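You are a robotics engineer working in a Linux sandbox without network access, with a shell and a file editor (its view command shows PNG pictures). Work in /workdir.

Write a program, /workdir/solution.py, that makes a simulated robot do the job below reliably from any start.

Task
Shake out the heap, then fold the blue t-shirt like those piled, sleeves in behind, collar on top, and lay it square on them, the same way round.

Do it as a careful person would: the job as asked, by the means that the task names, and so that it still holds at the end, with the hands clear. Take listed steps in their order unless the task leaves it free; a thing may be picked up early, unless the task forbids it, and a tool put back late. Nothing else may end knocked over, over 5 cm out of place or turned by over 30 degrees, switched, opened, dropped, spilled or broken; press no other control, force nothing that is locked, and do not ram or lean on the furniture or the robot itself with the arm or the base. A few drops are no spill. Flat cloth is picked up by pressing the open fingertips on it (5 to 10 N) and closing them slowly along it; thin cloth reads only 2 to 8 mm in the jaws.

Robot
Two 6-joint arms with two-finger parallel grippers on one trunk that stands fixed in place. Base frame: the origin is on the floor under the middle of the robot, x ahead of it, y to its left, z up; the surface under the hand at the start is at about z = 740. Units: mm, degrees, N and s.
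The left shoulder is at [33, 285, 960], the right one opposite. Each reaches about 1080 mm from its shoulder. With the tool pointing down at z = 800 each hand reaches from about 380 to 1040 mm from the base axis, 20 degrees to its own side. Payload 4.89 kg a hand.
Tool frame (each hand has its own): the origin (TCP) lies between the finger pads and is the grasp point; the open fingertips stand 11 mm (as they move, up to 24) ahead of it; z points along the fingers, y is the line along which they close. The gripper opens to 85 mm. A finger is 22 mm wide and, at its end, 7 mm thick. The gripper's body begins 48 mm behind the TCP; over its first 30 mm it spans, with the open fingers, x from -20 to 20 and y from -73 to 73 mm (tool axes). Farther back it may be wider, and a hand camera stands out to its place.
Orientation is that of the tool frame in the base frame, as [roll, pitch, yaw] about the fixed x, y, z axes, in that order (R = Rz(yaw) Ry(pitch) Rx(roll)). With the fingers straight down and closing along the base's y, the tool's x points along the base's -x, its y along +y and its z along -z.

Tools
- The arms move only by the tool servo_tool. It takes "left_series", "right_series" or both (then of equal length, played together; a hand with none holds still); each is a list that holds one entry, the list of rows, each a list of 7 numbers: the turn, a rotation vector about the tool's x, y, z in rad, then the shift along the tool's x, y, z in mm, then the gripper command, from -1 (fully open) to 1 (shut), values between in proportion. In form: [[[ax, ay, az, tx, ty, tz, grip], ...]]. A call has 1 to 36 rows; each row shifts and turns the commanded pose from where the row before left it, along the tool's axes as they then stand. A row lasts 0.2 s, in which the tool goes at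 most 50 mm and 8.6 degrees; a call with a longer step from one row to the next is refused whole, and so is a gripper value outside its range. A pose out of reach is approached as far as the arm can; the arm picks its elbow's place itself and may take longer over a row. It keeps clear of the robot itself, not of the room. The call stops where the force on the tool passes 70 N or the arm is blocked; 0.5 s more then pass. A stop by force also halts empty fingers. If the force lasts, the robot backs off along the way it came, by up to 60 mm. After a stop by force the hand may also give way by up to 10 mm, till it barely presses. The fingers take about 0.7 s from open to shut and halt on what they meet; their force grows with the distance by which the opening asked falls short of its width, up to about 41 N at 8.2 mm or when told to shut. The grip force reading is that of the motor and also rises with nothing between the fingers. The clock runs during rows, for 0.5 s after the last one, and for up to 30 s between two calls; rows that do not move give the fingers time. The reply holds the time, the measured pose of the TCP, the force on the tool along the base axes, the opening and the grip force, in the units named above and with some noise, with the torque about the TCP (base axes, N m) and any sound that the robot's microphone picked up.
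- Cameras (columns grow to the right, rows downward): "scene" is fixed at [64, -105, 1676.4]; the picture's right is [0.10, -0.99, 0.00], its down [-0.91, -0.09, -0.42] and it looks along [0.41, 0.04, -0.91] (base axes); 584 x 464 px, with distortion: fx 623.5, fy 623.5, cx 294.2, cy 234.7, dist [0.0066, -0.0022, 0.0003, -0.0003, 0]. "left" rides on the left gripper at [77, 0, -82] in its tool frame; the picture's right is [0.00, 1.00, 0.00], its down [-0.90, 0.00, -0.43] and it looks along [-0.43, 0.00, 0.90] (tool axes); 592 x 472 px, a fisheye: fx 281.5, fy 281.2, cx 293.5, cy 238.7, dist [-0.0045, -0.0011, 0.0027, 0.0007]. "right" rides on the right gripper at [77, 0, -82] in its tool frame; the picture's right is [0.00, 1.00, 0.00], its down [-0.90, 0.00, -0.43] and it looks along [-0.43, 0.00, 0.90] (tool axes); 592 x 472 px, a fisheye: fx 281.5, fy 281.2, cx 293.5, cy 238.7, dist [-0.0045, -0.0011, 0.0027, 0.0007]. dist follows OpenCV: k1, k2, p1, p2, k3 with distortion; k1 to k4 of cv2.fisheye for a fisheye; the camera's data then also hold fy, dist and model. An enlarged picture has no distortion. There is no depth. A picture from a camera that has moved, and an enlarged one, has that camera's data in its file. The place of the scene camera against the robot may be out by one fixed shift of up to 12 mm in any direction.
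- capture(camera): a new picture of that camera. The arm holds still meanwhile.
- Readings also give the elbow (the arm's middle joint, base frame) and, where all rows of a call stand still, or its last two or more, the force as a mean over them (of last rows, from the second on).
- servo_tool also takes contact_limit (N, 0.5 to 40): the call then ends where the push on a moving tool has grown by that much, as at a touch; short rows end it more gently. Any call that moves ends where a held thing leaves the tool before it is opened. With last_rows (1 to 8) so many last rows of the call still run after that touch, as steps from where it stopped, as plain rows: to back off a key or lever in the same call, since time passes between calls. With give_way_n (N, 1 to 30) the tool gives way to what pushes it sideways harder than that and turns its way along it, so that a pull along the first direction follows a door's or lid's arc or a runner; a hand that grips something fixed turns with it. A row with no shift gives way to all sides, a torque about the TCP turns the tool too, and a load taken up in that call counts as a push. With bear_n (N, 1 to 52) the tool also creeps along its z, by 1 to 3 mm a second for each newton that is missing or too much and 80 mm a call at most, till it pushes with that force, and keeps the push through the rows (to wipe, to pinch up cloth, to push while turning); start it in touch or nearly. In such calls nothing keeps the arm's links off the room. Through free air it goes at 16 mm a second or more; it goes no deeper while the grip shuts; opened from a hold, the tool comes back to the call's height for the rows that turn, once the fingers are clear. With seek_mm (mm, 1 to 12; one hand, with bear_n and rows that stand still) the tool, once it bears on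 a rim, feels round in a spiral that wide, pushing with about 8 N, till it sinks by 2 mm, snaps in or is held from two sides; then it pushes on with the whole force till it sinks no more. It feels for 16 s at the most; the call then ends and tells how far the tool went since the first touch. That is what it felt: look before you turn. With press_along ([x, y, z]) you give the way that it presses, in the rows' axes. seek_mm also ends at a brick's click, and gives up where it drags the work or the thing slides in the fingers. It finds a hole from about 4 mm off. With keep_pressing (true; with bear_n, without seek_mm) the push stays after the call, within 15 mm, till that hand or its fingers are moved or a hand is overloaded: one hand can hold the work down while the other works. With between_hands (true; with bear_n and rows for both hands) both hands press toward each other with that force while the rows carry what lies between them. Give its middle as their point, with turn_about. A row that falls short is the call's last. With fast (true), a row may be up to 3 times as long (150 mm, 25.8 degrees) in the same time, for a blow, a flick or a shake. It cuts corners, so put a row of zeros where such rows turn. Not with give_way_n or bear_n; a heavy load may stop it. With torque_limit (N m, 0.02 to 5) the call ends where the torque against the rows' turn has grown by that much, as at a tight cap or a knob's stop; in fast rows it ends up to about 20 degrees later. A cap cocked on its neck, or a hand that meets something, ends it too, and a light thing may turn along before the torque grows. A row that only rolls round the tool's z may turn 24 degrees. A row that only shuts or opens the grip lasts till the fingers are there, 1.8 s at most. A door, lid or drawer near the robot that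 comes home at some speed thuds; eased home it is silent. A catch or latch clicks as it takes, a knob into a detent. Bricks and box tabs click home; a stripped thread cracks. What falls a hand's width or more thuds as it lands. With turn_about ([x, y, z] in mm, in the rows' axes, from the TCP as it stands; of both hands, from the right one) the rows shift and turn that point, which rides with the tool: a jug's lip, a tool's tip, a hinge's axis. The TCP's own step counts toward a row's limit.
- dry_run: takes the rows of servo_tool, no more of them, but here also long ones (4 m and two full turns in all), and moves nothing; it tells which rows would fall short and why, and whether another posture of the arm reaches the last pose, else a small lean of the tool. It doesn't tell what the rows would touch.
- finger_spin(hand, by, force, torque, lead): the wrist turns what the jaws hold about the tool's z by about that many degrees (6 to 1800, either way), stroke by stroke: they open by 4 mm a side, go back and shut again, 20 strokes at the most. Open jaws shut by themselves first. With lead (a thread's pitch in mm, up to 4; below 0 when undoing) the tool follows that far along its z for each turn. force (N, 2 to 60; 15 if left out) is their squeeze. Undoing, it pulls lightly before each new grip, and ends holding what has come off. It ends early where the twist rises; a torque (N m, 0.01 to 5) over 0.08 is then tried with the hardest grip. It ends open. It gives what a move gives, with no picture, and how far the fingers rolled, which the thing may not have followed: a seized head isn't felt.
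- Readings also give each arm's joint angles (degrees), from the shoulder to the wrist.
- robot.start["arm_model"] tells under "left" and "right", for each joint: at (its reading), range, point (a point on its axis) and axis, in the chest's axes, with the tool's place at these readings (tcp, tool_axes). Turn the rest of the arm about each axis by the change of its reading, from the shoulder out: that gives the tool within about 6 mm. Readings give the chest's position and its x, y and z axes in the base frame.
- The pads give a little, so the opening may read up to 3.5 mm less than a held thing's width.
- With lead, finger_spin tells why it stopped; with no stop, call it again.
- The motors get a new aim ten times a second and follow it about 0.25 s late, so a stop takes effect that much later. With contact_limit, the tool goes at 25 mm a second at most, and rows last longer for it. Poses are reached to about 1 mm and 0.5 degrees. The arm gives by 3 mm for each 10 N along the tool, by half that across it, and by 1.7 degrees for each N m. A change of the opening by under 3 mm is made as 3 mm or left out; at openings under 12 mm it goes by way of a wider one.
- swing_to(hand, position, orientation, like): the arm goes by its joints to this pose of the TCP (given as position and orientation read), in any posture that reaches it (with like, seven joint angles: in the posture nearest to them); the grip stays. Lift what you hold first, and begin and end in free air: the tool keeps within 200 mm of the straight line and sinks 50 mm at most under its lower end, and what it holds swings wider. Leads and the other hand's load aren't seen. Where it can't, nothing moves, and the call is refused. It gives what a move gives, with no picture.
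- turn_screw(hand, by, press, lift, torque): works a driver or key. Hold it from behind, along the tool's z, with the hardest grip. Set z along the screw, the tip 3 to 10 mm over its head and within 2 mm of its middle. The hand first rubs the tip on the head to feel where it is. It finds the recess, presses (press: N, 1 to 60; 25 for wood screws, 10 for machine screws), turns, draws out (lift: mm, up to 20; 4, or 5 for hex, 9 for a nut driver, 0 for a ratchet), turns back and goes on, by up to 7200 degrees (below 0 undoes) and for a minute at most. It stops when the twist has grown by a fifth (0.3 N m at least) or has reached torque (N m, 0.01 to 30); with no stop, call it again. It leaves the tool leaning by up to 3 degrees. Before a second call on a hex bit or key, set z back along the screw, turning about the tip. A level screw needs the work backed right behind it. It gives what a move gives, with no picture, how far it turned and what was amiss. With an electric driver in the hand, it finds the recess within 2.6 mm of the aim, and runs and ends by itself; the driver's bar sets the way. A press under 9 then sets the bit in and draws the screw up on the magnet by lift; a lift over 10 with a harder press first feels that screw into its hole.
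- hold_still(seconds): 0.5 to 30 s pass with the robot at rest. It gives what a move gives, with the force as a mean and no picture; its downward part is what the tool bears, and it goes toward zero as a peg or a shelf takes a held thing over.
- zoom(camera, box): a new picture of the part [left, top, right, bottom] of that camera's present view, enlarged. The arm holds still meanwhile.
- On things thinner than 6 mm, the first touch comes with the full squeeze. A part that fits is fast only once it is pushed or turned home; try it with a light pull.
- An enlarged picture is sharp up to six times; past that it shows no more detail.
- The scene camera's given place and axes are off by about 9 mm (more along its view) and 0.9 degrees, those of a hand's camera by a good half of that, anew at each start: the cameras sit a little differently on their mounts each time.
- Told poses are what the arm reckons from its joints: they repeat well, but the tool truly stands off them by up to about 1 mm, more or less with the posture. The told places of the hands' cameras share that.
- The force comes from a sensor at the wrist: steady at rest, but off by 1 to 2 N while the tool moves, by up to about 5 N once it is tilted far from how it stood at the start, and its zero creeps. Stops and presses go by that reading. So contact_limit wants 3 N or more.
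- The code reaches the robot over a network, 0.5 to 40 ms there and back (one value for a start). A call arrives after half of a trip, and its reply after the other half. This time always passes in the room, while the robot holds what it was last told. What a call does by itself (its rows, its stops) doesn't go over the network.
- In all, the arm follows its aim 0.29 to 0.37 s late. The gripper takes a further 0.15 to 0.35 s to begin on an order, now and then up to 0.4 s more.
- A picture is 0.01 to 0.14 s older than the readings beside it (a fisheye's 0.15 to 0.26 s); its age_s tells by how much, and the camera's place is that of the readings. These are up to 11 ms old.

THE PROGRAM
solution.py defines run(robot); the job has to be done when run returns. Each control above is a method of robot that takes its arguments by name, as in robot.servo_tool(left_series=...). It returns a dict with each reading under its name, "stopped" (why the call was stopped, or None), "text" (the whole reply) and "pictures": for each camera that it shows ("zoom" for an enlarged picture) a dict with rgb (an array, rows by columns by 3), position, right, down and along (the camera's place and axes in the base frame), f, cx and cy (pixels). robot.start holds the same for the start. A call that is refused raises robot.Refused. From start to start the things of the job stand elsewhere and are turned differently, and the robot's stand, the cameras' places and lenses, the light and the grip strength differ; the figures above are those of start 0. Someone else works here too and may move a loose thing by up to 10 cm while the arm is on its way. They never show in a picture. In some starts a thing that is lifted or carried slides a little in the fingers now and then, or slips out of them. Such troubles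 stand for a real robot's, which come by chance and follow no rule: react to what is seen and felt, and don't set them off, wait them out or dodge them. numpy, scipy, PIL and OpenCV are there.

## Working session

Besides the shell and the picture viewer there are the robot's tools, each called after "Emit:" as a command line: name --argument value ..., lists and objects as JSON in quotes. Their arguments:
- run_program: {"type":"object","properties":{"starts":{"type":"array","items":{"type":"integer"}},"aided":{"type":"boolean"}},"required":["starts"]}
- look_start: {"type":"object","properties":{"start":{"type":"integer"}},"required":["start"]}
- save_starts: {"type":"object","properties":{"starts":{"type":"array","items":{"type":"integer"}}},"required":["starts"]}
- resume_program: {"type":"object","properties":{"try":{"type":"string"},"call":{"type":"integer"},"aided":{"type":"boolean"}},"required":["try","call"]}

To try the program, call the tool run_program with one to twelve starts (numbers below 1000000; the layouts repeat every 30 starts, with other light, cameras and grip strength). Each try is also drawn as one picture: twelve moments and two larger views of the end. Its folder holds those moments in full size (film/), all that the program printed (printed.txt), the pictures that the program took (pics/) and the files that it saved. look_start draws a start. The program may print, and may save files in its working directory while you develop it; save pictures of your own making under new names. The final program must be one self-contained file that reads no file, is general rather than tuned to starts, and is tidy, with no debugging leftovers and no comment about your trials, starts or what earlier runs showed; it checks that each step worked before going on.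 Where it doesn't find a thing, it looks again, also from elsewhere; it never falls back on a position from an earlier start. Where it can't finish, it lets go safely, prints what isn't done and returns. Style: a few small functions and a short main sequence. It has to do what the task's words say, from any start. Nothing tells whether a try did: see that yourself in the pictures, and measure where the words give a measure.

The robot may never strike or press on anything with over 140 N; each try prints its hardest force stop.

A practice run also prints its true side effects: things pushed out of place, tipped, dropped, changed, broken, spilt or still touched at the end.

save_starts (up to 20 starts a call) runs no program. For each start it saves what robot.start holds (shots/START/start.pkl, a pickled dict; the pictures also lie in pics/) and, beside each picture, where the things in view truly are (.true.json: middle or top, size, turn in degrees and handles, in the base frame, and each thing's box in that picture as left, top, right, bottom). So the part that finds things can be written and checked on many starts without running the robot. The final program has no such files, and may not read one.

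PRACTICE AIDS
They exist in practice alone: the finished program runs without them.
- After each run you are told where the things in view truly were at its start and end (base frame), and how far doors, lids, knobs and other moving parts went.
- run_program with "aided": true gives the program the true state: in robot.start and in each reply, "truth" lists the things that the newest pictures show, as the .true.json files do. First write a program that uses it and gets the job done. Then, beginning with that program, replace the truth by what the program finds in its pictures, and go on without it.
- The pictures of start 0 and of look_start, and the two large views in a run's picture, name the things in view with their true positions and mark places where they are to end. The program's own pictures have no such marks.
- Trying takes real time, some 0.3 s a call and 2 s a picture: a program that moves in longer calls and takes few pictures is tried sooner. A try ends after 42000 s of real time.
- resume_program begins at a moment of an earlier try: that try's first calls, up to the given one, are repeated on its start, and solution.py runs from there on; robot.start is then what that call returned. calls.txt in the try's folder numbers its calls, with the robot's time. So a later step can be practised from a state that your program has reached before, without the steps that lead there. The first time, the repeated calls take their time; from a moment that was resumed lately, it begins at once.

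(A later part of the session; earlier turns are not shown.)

View /workdir/out/a84.png

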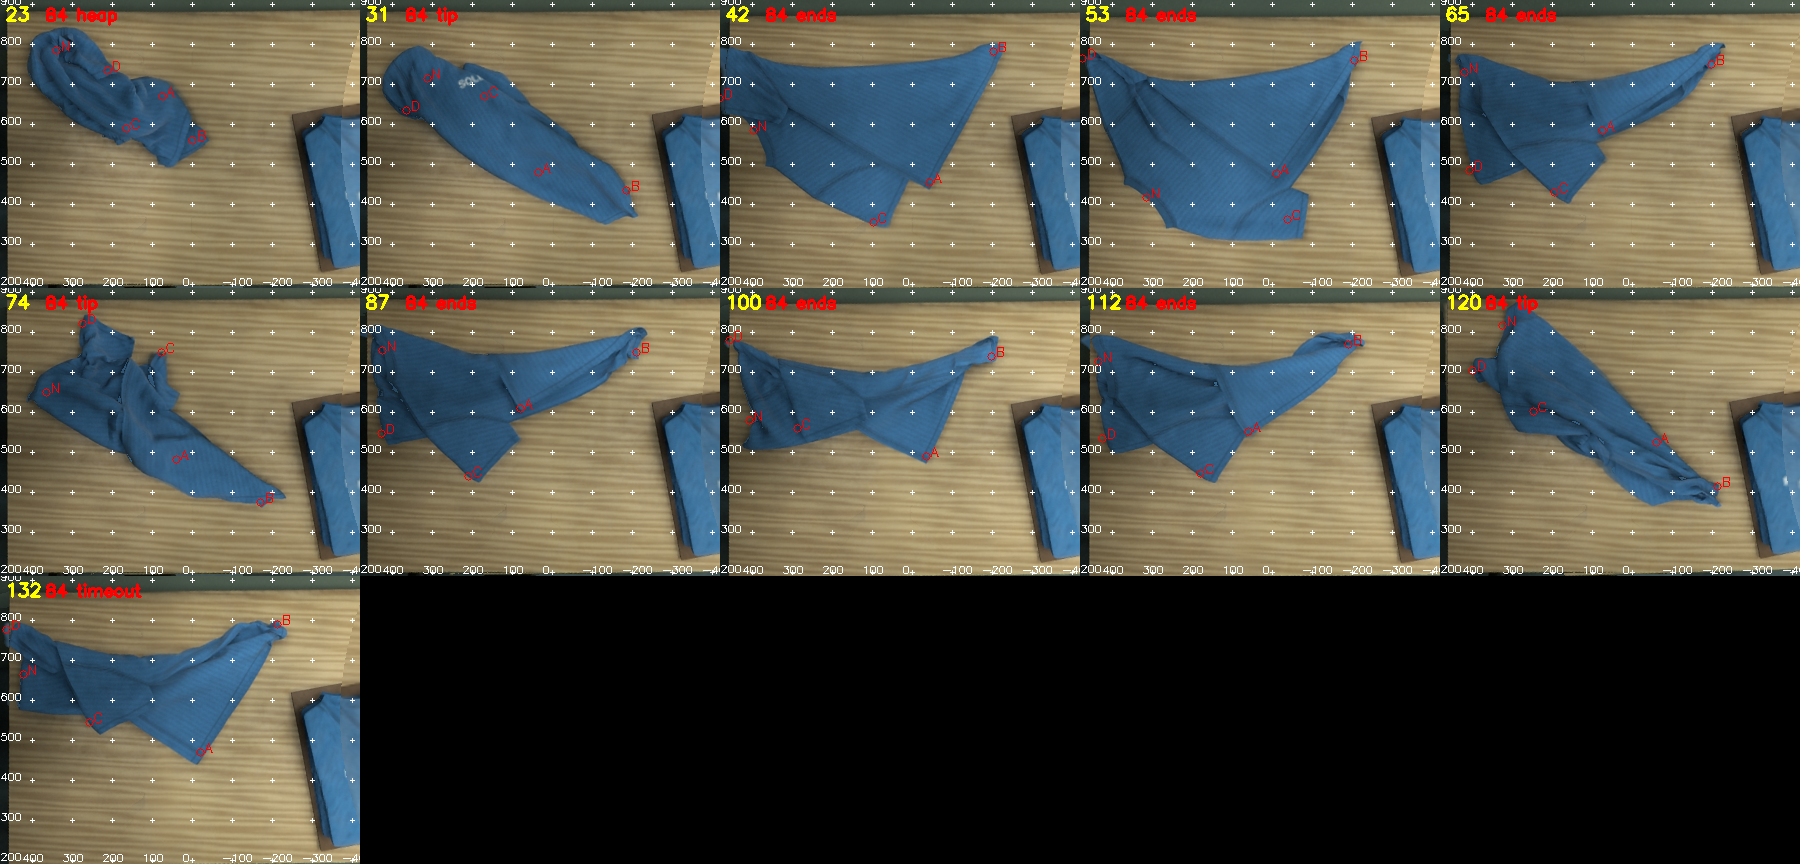

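View /workdir/out/a88.png

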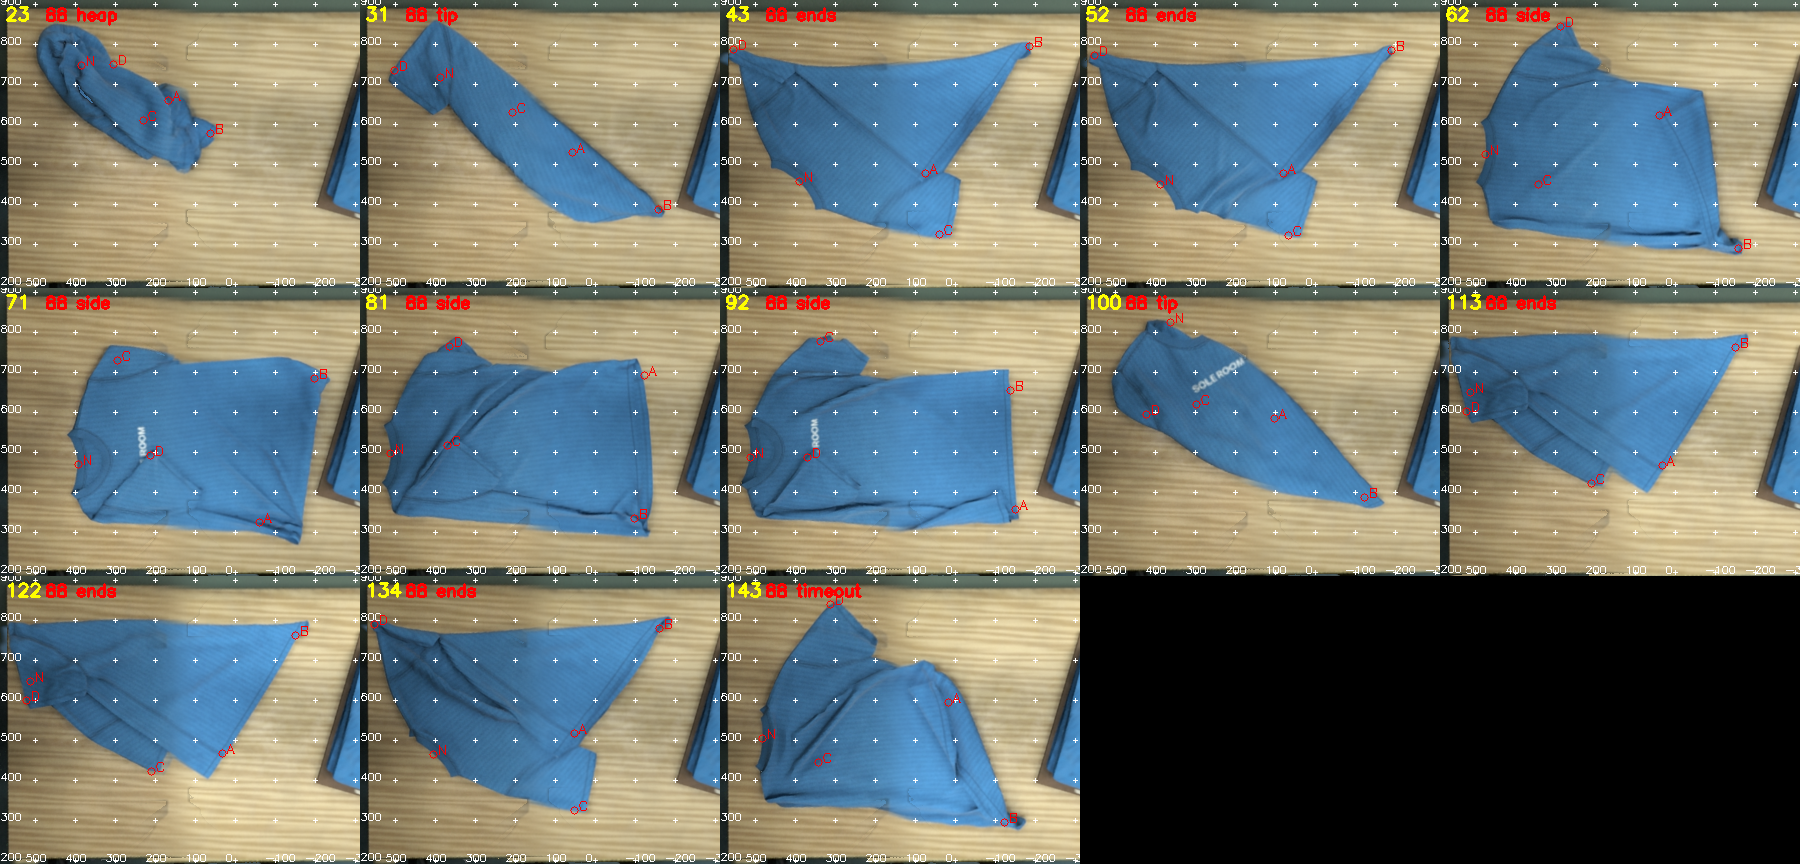

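```bash
cd /workdir; grep -v '^press\|^stretch' runs/030_start84/log.txt | cut -c1-220
```

```text
#1 rows 4 t=2.3 (+2.3) real 7 |l [ 541  258 1224] F[-0.1  0.2 -0.5] w85.0 |r [ 540 -261 1224] F[-0.6  0.3  0.3] w85.0 
#2 cap left
#3 cap right [[489, -221, 742], [462, -197, 741], [506, -140, 771], [502, -154, 744]] [350.0, -125.0, 819.0] 0.13
#4 rows 3 t=4.8 (+2.5) real 5 |r [ 600 -506 1144] F[0.2 0.  0.4] w85.0 
#5 rows 5 t=6.4 (+1.6) real 3 |l [ 395  -84 1124] F[0.6 0.1 0.6] w85.0 
#6 cap left
#7 rows 10 t=10.0 (+3.6) real 13 |l [ 396 -236 1125] F[ 0.2 -0.1  0.2] w85.0 
#8 cap left
mount left [ 3.2 14.3]
#9 rows 6 t=12.8 (+2.8) real 10 |l [ 571  249 1104] F[ 0.1 -0.4  0. ] w85.0 
#10 rows 5 t=15.3 (+2.5) real 9 |r [ 457 -506 1124] F[0.1 0.6 0. ] w85.0 
#11 cap right [[489, -221, 742], [462, -197, 741], [506, -140, 771], [502, -154, 744]] [350.0, -125.0, 819.0] 0.13
#12 rows 10 t=18.1 (+2.8) real 9 |r [ 457 -352 1125] F[0.5 0.3 0.3] w85.0 
#13 cap right [[489, -221, 742], [462, -197, 741], [506, -140, 771], [502, -154, 744]] [350.0, -125.0, 819.0] 0.13
mount right [ 1.8 -8.5]
#14 cap right [[489, -221, 742], [462, -197, 741], [506, -140, 771], [502, -154, 744]] [350.0, -125.0, 819.0] 0.13
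#15 rows 3 t=20.5 (+2.4) real 8 |l [ 571  249 1104] F[-0.3 -0.1 -0.4] w85.0 |r [ 571 -103 1103] F[0.6 0.4 0.5] w85.0 
200.0 892.0 460.0 [ 456.4 -443. ] 11.45 -273.69
#16 cap left
#17 cap right [[489, -221, 742], [462, -197, 741], [506, -140, 771], [502, -154, 744]] [350.0, -125.0, 819.0] 0.13
=== look ['survey'] extent 290.68 area 50512
#18 rows 9 t=25.7 (+5.2) real 216 |l [ 399 -174  847] F[-0.5 -0.5  0.7] w5.2 |r [ 600 -524 1144] F[ 0.6  0.2 -0.2] w85.0 
#19 rows 20 t=31.0 (+5.3) real 239 |l [ 439  -92 1556] F[-0.5 -0.2 -2.8] w4.9 
#20 rows 13 t=34.2 (+3.2) real 144 |l [784 342 787] F[-1.2 -0.5  1.9] w4.9 
#21 rows 9 t=38.1 (+3.9) real 90 |l [ 572  249 1101] F[0.3 0.1 0.6] w85.0 |r [ 571 -103 1104] F[0.2 0.4 0. ] w85.0 
200.0 892.0 460.0 [ 456.4 -443. ] 11.45 -273.69
#22 cap left
#23 cap right [[672, 74, 742], [561, -2, 741], [592, 164, 741], [737, 211, 768]] [785.0, 338.0, 747.0] 0.23
=== look ['survey', 'heap'] extent 512.85 area 78532
flank 1 score -0.91 share 0.44 [813.5 433.1] 102.51 corner 0.0 False letters 0.0
flank -1 score -0.92 share 0.21 [828.6 227.5] 338.69 corner 0.0 False letters 0.0
tip [566. -28.] -114.8
#24 rows 8 t=41.5 (+3.4) real 42 |l [566 -29 781] F[ 0.  -0.2  0.2] w50.4 |r [ 599 -523 1143] F[ 0.4  0.2 -0.3] w85.0 
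#25 rows 3 t=42.8 (+1.3) real 37 |l [566 -28 763] F[-0.8 -0.1  6.2] w50.4 
#26 rows 10 t=46.0 (+3.2) real 154 |l [580 -35 766] F[-2.   1.1 11.4] w3.5 
#27 rows 22 t=51.5 (+5.5) real 286 |l [ 738  340 1550] F[-0.4 -0.6 -3.3] w3.5 
#28 rows 14 t=55.1 (+3.6) real 210 |l [ 390 -201  779] F[1.  0.6 0.6] w3.5 
#29 rows 15 t=60.0 (+4.9) real 65 |l [ 574  247 1105] F[-0.2 -0.4  0. ] w85.0 |r [ 571 -105 1105] F[-0.1  0.3  0.5] w85.0 
200.0 892.0 460.0 [ 456.4 -443. ] 11.45 -273.69
#30 cap left
#31 cap right [[480, 33, 741], [436, -187, 742], [670, 170, 741], [635, 363, 741]] [715.0, 311.0, 744.0] 0.35
=== look ['survey', 'heap', 'tip'] extent 732.06 area 120900
flank -1 score -0.71 share 0.56 [765.7 224.8] 345.64 corner 0.0 False letters 0.0
flank 1 score -0.74 share 0.53 [664.5  28.9] 316.51 corner 0.0 False letters 0.0
ends {'left': array([732., 400.]), 'right': array([ 390., -194.])}
#32 rows 7 t=63.2 (+3.2) real 79 |l [732 398 780] F[ 0.1 -0.3 -0.1] w50.4 |r [ 390 -193  779] F[ 0.2 -0.4  0.6] w50.4 
#33 rows 3 t=64.4 (+1.2) real 49 |l [733 397 765] F[-1.4 -0.6  8. ] w50.8 |r [ 391 -194  763] F[-0.2 -0.7  4.2] w50.4 
#34 rows 10 t=67.7 (+3.3) real 187 |l [748 398 768] F[-2.6 -0.6 10.4] w3.5 |r [ 378 -186  766] F[ 2.7 -1.4 11.7] w3.5 
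#35 rows 10 t=70.5 (+2.8) real 143 |l [ 320  433 1288] F[ 0.4 -1.5 -0.2] w3.5 |r [ 320 -215 1290] F[ 0.4  0.7 -0.5] w3.5 
#36 rows 1 t=71.3 (+0.8) real 31 |l [ 321  434 1293] F[ 0.  -0.6 -1. ] w3.5 |r [ 320 -253 1294] F[ 0.9  1.6 -0.2] w3.5 
#37 rows 1 t=72.1 (+0.8) real 37 |l [ 320  434 1293] F[ 0.  -2.1 -0.6] w3.5 |r [ 320 -289 1294] F[ 0.1  2.7 -0.4] w3.5 
#38 rows 1 t=72.9 (+0.8) real 33 |l [ 321  433 1293] F[-0.2 -2.9 -0.9] w3.5 |r [ 320 -304 1294] F[ 0.   3.4 -0.8] w3.5 
#39 rows 24 t=78.6 (+5.7) real 240 |l [781 437 780] F[-0.9 -0.6  0.5] w3.5 |r [ 780 -221  779] F[-0.2  1.   0.7] w3.5 
#40 rows 8 t=81.4 (+2.8) real 70 |l [ 572  250 1104] F[ 0.1 -0.5 -0.3] w85.0 |r [ 572 -105 1104] F[-0.1  0.2 -0.1] w85.0 
200.0 892.0 460.0 [ 456.4 -443. ] 11.45 -273.69
#41 cap left
#42 cap right [[456, -44, 750], [784, -204, 741], [357, 96, 747], [667, 483, 744]] [585.0, 397.0, 742.0] 0.56
=== look ['survey', 'heap', 'tip', 'ends'] extent 723.31 area 191824
flank 1 score 0.51 share 0.63 [566.2 408.1] 121.34 corner 0.54 False letters 0.0
flank -1 score 0.43 share 0.56 [493.7 384.6] 94.75 corner 0.62 False letters 0.0
ends {'left': array([642., 444.]), 'right': array([ 792., -218.])}
#43 rows 7 t=83.9 (+2.5) real 32 |l [641 437 778] F[ 0.3 -0.2  0.2] w50.4 |r [ 788 -217  779] F[0.3 0.2 0.6] w50.4 
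#44 rows 3 t=85.1 (+1.2) real 48 |l [644 438 765] F[0.1 0.1 5.2] w50.4 |r [ 792 -217  763] F[-0.4  0.9  5.7] w50.8 
#45 rows 10 t=87.8 (+2.7) real 126 |l [660 441 768] F[-3.3 -1.5 13.4] w4.5 |r [ 777 -221  764] F[3.4 1.2 6.2] w5.2 
#46 rows 9 t=91.0 (+3.2) real 177 |l [ 321  425 1289] F[-0.1 -1.1 -0.8] w4.5 |r [ 324 -219 1295] F[ 0.1  0.6 -0.9] w5.2 
#47 rows 1 t=92.7 (+1.7) real 80 |l [ 319  425 1294] F[ 0.2 -0.7 -1.4] w4.5 |r [ 320 -253 1294] F[0.2 1.7 0.1] w5.2 
#48 rows 1 t=93.5 (+0.8) real 35 |l [ 319  425 1294] F[ 0.1 -1.6 -0.6] w4.5 |r [ 319 -289 1294] F[0.1 1.8 0. ] w5.2 
#49 rows 1 t=94.4 (+0.9) real 36 |l [ 319  424 1294] F[ 0.2 -2.  -0.6] w4.5 |r [ 320 -303 1294] F[ 0.6  2.8 -0.7] w5.2 
#50 rows 24 t=99.9 (+5.5) real 181 |l [777 435 777] F[-0.1 -0.5  0.4] w3.8 |r [ 780 -219  780] F[0.2 0.5 0.6] w5.2 
#51 rows 8 t=102.5 (+2.6) real 72 |l [ 570  251 1104] F[ 0.5 -0.3  0.2] w85.0 |r [ 570 -106 1104] F[ 0.4  0.  -0.6] w85.0 
200.0 892.0 460.0 [ 456.4 -443. ] 11.45 -273.69
#52 cap left
#53 cap right [[479, -11, 755], [760, -207, 743], [363, -38, 741], [765, 475, 745]] [419.0, 314.0, 742.0] 0.63
=== look ['survey', 'heap', 'tip', 'ends', 'ends'] extent 706.55 area 215516
flank 1 score 0.93 share 0.98 [398.4 322. ] 137.47 corner 0.58 False letters 0.0
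flank -1 score 0.21 share 0.37 [ 358.5 -143.6] 210.24 corner 0.67 False letters 0.0
ends {'left': array([466., 356.]), 'right': array([ 792., -212.])}
#54 rows 7 t=105.1 (+2.6) real 24 |l [466 355 780] F[0.2 0.3 0.5] w50.4 |r [ 790 -210  779] F[0.5 0.1 0.5] w50.4 
#55 rows 3 t=106.3 (+1.2) real 36 |l [466 356 763] F[-0.4 -0.8  6.2] w50.8 |r [ 791 -211  762] F[ 0.3 -0.4  0.4] w50.4 
#56 rows 3 t=107.5 (+1.2) real 61 |l [466 356 762] F[ 0.2 -1.8 11.4] w51.1 |r [ 791 -211  761] F[-0.3 -0.7  5.5] w50.4 
#57 rows 10 t=110.1 (+2.6) real 136 |l [480 364 766] F[-8.7 -1.2 42.8] w3.1 |r [ 780 -218  764] F[ 3.9  4.  10. ] w4.9 
#58 rows 9 t=112.6 (+2.5) real 143 |l [ 321  403 1288] F[ 0.1 -0.8 -1.4] w2.4 |r [ 319 -219 1289] F[ 0.4  1.  -0.6] w3.8 
#59 rows 1 t=113.4 (+0.8) real 40 |l [ 320  404 1294] F[ 0.1 -0.7 -0.7] w2.4 |r [ 320 -253 1295] F[ 0.3  1.4 -0.9] w3.8 
#60 rows 1 t=114.2 (+0.8) real 44 |l [ 320  403 1294] F[ 0.5 -1.1 -0.9] w2.4 |r [ 320 -289 1294] F[ 0.5  1.7 -0.4] w3.8 
#61 rows 1 t=115.0 (+0.8) real 39 |l [ 319  403 1295] F[ 0.2 -1.9 -0.8] w2.4 |r [ 320 -323 1294] F[-0.1  3.6 -0.2] w3.8 
#62 rows 25 t=120.7 (+5.7) real 250 |l [779 430 778] F[-0.6 -0.4  0. ] w2.4 |r [ 779 -219  779] F[0.  0.3 0.2] w3.8 
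#63 rows 8 t=123.8 (+3.1) real 88 |l [ 572  251 1104] F[ 0.6  0.3 -0.4] w85.0 |r [ 570 -104 1102] F[ 0.2  0.2 -0.3] w85.0 
200.0 892.0 460.0 [ 456.4 -443. ] 11.45 -273.69
#64 cap left
#65 cap right [[585, 74, 760], [751, -198, 746], [430, 195, 749], [487, 407, 750]] [732.0, 420.0, 747.0] 0.39
=== look ['survey', 'heap', 'tip', 'ends', 'ends', 'ends'] extent 713.18 area 132068
flank 1 score 0.13 share 0.56 [840.8 375.3] 54.95 corner 0.0 False letters 0.0
flank -1 score -0.19 share 0.35 [399.1 339.1] 132.09 corner 0.0 False letters 0.0
tip [ 792. -214.] -66.42
#66 rows 10 t=126.9 (+3.1) real 25 |l [ 789 -207  779] F[ 0.1 -0.2 -0.4] w50.4 |r [ 602 -523 1143] F[0.1 0.8 0.1] w85.0 
#67 rows 3 t=128.1 (+1.2) real 23 |l [ 788 -207  763] F[ 0.4 -0.2  0.9] w50.4 
#68 rows 3 t=129.3 (+1.2) real 12 |l [ 789 -207  763] F[-0.6  0.   3.1] w50.4 
#69 rows 10 t=132.5 (+3.2) real 97 |l [ 802 -201  766] F[-4.8 -1.5  7.5] w5.2 
#70 rows 22 t=138.2 (+5.7) real 202 |l [ 744  333 1553] F[-0.3 -0.7 -3. ] w3.8 
#71 rows 14 t=141.7 (+3.5) real 142 |l [ 390 -203  779] F[0.7 0.6 0.3] w3.8 
#72 rows 15 t=146.6 (+4.9) real 71 |l [ 571  248 1104] F[ 0.1 -0.3 -0.4] w84.7 |r [ 571 -105 1105] F[0.5 0.1 0.3] w85.0 
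200.0 892.0 460.0 [ 456.4 -443. ] 11.45 -273.69
#73 cap left
#74 cap right [[484, 40, 742], [375, -171, 744], [750, 77, 749], [823, 273, 741]] [652.0, 364.0, 742.0] 0.35
=== look ['survey', 'heap', 'tip', 'ends', 'ends', 'ends', 'tip'] extent 697.57 area 118080
flank 1 score 0.09 share 0.63 [786.9 307.6] 66.42 corner 0.5 False letters 0.0
flank -1 score -0.03 share 0.7 [637.3 438.1] 50.35 corner 0.62 False letters 0.0
ends {'left': array([646., 386.]), 'right': array([ 404., -206.])}
#75 rows 7 t=149.9 (+3.3) real 45 |l [644 386 780] F[ 0.1 -0.1  0.1] w50.0 |r [ 403 -206  780] F[0.1 0.  1. ] w50.0 
#76 rows 3 t=151.1 (+1.2) real 38 |l [646 384 764] F[ 0.  -0.8  5.6] w50.4 |r [ 404 -206  762] F[0.8 0.  4.5] w50.0 
#77 rows 10 t=154.5 (+3.4) real 108 |l [661 379 767] F[-2.  -0.6 14. ] w3.8 |r [ 390 -201  764] F[ 4.9 -1.5  8.3] w4.9 
#78 rows 9 t=157.1 (+2.6) real 99 |l [ 320  388 1289] F[ 0.3 -0.7 -0.7] w3.8 |r [ 322 -216 1292] F[ 0.3  0.2 -0.5] w3.8 
#79 rows 1 t=157.9 (+0.8) real 34 |l [ 321  392 1294] F[ 0.1 -0.7 -0.9] w3.8 |r [ 320 -251 1294] F[ 0.7  1.6 -0.3] w3.8 
#80 rows 1 t=158.8 (+0.9) real 32 |l [ 321  392 1294] F[ 0.  -1.  -0.6] w3.8 |r [ 321 -267 1294] F[ 0.   1.6 -0.6] w3.8 
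#81 rows 1 t=159.6 (+0.8) real 31 |l [ 320  392 1294] F[ 0.  -1.3 -0.8] w3.8 |r [ 320 -281 1294] F[ 0.   1.2 -0.6] w3.8 
#82 rows 1 t=160.4 (+0.8) real 31 |l [ 320  392 1294] F[ 0.1 -1.  -0.6] w3.8 |r [ 320 -297 1294] F[ 0.3  1.9 -0.7] w3.8 
#83 rows 1 t=161.2 (+0.8) real 34 |l [ 320  392 1294] F[ 0.1 -2.  -0.7] w3.8 |r [ 320 -312 1294] F[ 0.3  2.6 -0.2] w3.8 
#84 rows 24 t=166.9 (+5.7) real 219 |l [780 433 779] F[-0.4 -0.4  0.3] w3.8 |r [ 780 -217  780] F[-0.2  0.2  0. ] w3.8 
#85 rows 8 t=170.6 (+3.7) real 73 |l [ 571  251 1104] F[-0.4 -0.3  0.2] w85.0 |r [ 571 -104 1103] F[0.3 0.  0. ] w85.0 
200.0 892.0 460.0 [ 456.4 -443. ] 11.45 -273.69
#86 cap left
#87 cap right [[610, 80, 761], [750, -211, 741], [441, 210, 747], [549, 427, 741]] [756.0, 425.0, 755.0] 0.4
=== look ['survey', 'heap', 'tip', 'ends', 'ends', 'ends', 'tip', 'ends'] extent 714.56 area 138068
flank 1 score 0.11 share 0.63 [697.9 467.6] 109.02 corner 0.5 False letters 0.0
flank -1 score -0.18 share 0.16 [396.6 340.5] 133.45 corner 0.0 False letters 0.0
ends {'left': array([546., 406.]), 'right': array([ 800., -222.])}
#88 rows 7 t=174.0 (+3.4) real 33 |l [544 402 781] F[ 0.5 -0.4 -0.2] w50.0 |r [ 797 -220  781] F[0.  0.1 0.3] w50.0 
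#89 rows 3 t=175.2 (+1.2) real 23 |l [548 404 763] F[-0.4  0.4  4.8] w50.4 |r [ 799 -220  762] F[-0.3  0.1  1.1] w50.0 
#90 rows 3 t=176.5 (+1.3) real 36 |l [548 404 763] F[-0.2  1.5  7.1] w50.8 |r [ 800 -220  761] F[-1.1  1.4  5.9] w50.4 
#91 rows 10 t=179.7 (+3.2) real 113 |l [562 408 766] F[-3.2 -2.8 18.8] w3.5 |r [ 786 -226  765] F[4.6 2.6 8.2] w3.8 
#92 rows 9 t=182.5 (+2.8) real 117 |l [ 322  423 1290] F[ 0.7 -0.9 -0.8] w3.5 |r [ 319 -218 1289] F[ 0.9  1.  -0.8] w3.8 
#93 rows 1 t=183.3 (+0.8) real 36 |l [ 320  424 1294] F[ 0.5 -0.8 -0.7] w3.5 |r [ 320 -254 1294] F[ 0.2  1.3 -0.5] w4.5 
#94 rows 1 t=184.2 (+0.9) real 39 |l [ 320  424 1294] F[ 0.1 -1.8 -1.5] w3.5 |r [ 320 -289 1294] F[ 0.   1.5 -0.4] w3.8 
#95 rows 1 t=185.0 (+0.8) real 34 |l [ 320  424 1294] F[ 0.3 -2.1 -1.4] w3.5 |r [ 320 -303 1294] F[ 0.3  1.8 -0.5] w3.8 
#96 rows 1 t=185.8 (+0.8) real 30 |l [ 320  424 1294] F[ 0.3 -2.5 -1.1] w3.5 |r [ 320 -319 1294] F[ 0.   2.5 -0.4] w3.8 
#97 rows 25 t=191.7 (+5.9) real 229 |l [778 434 778] F[-0.7 -0.2  0. ] w3.5 |r [ 777 -218  778] F[-0.2  0.1  0. ] w3.8 
#98 rows 8 t=194.5 (+2.8) real 64 |l [ 569  250 1103] F[ 0.6 -0.4 -0.5] w84.7 |r [ 570 -105 1104] F[ 0.6  0.2 -0.1] w85.0 
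200.0 892.0 460.0 [ 456.4 -443. ] 11.45 -273.69
#99 cap left
#100 cap right [[491, -37, 745], [742, -199, 742], [562, 287, 762], [780, 456, 751]] [581.0, 406.0, 742.0] 0.34
=== look ['survey', 'heap', 'tip', 'ends', 'ends', 'ends', 'tip', 'ends', 'ends'] extent 701.71 area 114108
flank -1 score -0.24 share 0.51 [ 822.9 -142.3] 278.51 corner 0.83 False letters 0.0
flank 1 score -0.27 share 0.56 [854.6 428.1] 75.46 corner 1.0 False letters 0.0
ends {'left': array([524., 400.]), 'right': array([ 776., -204.])}
#101 rows 7 t=196.9 (+2.4) real 19 |l [523 396 779] F[-0.1  0.   0.6] w50.0 |r [ 775 -204  779] F[0.4 0.4 0.4] w50.4 
#102 rows 3 t=198.1 (+1.2) real 42 |l [526 398 764] F[-0.1 -0.1  5.7] w50.0 |r [ 776 -204  763] F[-0.4 -0.3  3.7] w50.4 
#103 rows 10 t=200.8 (+2.7) real 96 |l [540 403 768] F[-3.3 -1.1 15.4] w4.9 |r [ 762 -210  766] F[2.1 1.  9.9] w4.9 
#104 rows 9 t=204.1 (+3.3) real 123 |l [ 324  404 1289] F[-0.3 -1.1 -1. ] w4.5 |r [ 321 -217 1289] F[ 0.3  0.2 -0.3] w4.9 
#105 rows 1 t=205.8 (+1.7) real 58 |l [ 318  402 1294] F[ 0.9 -0.7 -0.5] w4.5 |r [ 319 -254 1294] F[-0.3  1.2 -1.1] w4.9 
#106 rows 1 t=206.6 (+0.8) real 25 |l [ 318  402 1294] F[ 1.  -1.3 -0.5] w4.5 |r [ 320 -289 1294] F[ 0.5  1.8 -0.4] w4.9 
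#107 rows 1 t=207.4 (+0.8) real 27 |l [ 318  402 1294] F[ 1.1 -1.9 -0.9] w4.5 |r [ 320 -303 1294] F[ 0.   2.1 -0.1] w4.9 
#108 rows 1 t=208.2 (+0.8) real 30 |l [ 318  402 1294] F[ 0.8 -3.  -0.4] w4.5 |r [ 320 -318 1294] F[ 0.4  3.5 -0.3] w4.9 
#109 rows 25 t=214.0 (+5.8) real 166 |l [782 436 780] F[-0.1 -0.3  0.5] w4.9 |r [ 778 -218  779] F[0.3 0.5 0.5] w4.9 
#110 rows 8 t=216.8 (+2.8) real 65 |l [ 572  250 1104] F[ 0.8  0.2 -0.9] w84.7 |r [ 570 -105 1103] F[ 0.9 -0.5  0. ] w85.0 
200.0 892.0 460.0 [ 456.4 -443. ] 11.45 -273.69
#111 cap left
#112 cap right [[554, 58, 752], [772, -191, 774], [448, 179, 745], [536, 424, 744]] [728.0, 433.0, 753.0] 0.39
=== look ['survey', 'heap', 'tip', 'ends', 'ends', 'ends', 'tip', 'ends', 'ends', 'ends'] extent 700.82 area 133236
flank 1 score 0.19 share 0.53 [858.3 387. ] 56.81 corner 0.0 False letters 0.0
flank -1 score -0.05 share 0.21 [827.9 -35.4] 282.01 corner 0.21 False letters 0.0
tip [ 780. -210.] -69.63
#113 rows 10 t=220.1 (+3.3) real 28 |l [ 776 -205  780] F[-0.3 -0.4 -0.5] w50.0 |r [ 602 -523 1145] F[0.9 0.4 0. ] w85.0 
#114 rows 3 t=221.3 (+1.2) real 32 |l [ 778 -204  765] F[-0.6 -0.2  3.7] w50.0 
#115 rows 10 t=223.9 (+2.6) real 79 |l [ 791 -199  768] F[-3.  -1.2  9. ] w6.3 
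#116 rows 22 t=229.7 (+5.8) real 149 |l [ 754  339 1550] F[ 0.2 -0.8 -3.1] w5.9 
#117 rows 14 t=233.2 (+3.5) real 88 |l [ 391 -203  779] F[0.4 0.3 0.4] w5.2 
#118 rows 15 t=237.4 (+4.2) real 61 |l [ 573  248 1104] F[ 0.2  0.  -0.1] w85.0 |r [ 572 -104 1104] F[ 0.9 -0.6 -0.2] w85.0 
200.0 892.0 460.0 [ 456.4 -443. ] 11.45 -273.69
#119 cap left
#120 cap right [[526, -60, 742], [415, -214, 757], [604, 247, 741], [705, 398, 752]] [819.0, 323.0, 747.0] 0.36
=== look ['survey', 'heap', 'tip', 'ends', 'ends', 'ends', 'tip', 'ends', 'ends', 'ends', 'tip'] extent 730.66 area 120424
flank 1 score -0.03 share 0.53 [884.8 280.5] 55.89 corner 0.71 False letters 0.0
flank -1 score -0.44 share 0.4 [ 536.  -306.2] 242.31 corner 0.54 False letters 0.0
ends {'left': array([722., 382.]), 'right': array([ 390., -202.])}
#121 rows 7 t=239.8 (+2.4) real 19 |l [723 380 780] F[ 0.3 -0.1  0.2] w50.0 |r [ 392 -198  779] F[0.2 0.  0.4] w50.4 
#122 rows 3 t=241.0 (+1.2) real 30 |l [722 380 765] F[-1.2 -0.3  9.5] w50.8 |r [ 391 -202  763] F[ 0.  -0.4  5.2] w50.8 
#123 rows 10 t=244.3 (+3.3) real 96 |l [738 381 768] F[-5.2 -0.8 15.9] w5.2 |r [ 377 -195  766] F[ 3.7 -1.4 12.3] w5.9 
#124 rows 10 t=247.0 (+2.7) real 64 |l [ 320  424 1288] F[ 0.6 -0.6 -0.2] w3.1 |r [ 321 -219 1290] F[-0.1  0.1 -0.1] w5.6 
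#125 rows 1 t=247.9 (+0.9) real 21 |l [ 321  427 1294] F[ 0.1 -1.3 -1.1] w3.1 |r [ 321 -253 1294] F[ 0.5  1.3 -0.9] w5.6 
#126 rows 1 t=248.7 (+0.8) real 17 |l [ 321  427 1293] F[ 0.7 -1.4 -0.9] w3.1 |r [ 320 -269 1293] F[ 0.9  1.3 -0.6] w5.6 
#127 rows 1 t=249.5 (+0.8) real 17 |l [ 321  427 1293] F[ 0.5 -1.8 -1.1] w3.1 |r [ 320 -284 1294] F[ 0.8  1.4 -0.5] w5.6 
#128 rows 1 t=250.3 (+0.8) real 16 |l [ 321  427 1293] F[ 0.2 -1.9 -1.1] w3.1 |r [ 319 -299 1294] F[ 0.4  2.5 -0.2] w5.6 
#129 rows 24 t=256.0 (+5.7) real 166 |l [782 436 781] F[-0.6 -0.6  0.1] w3.1 |r [ 780 -219  780] F[-0.1  0.1  0.3] w5.6 
#130 rows 8 t=258.8 (+2.8) real 60 |l [ 573  250 1104] F[ 0.3  0.2 -0.7] w85.0 |r [ 571 -104 1103] F[ 1.   0.6 -0.2] w85.0 
snap timeout
#131 cap left
#132 cap right [[472, -22, 745], [791, -213, 749], [546, 257, 744], [779, 464, 753]] [666.0, 421.0, 742.0] 0.39
finished ['survey', 'heap', 'tip', 'ends', 'ends', 'ends', 'tip', 'ends', 'ends', 'ends', 'tip', 'ends'] 7790.74
```

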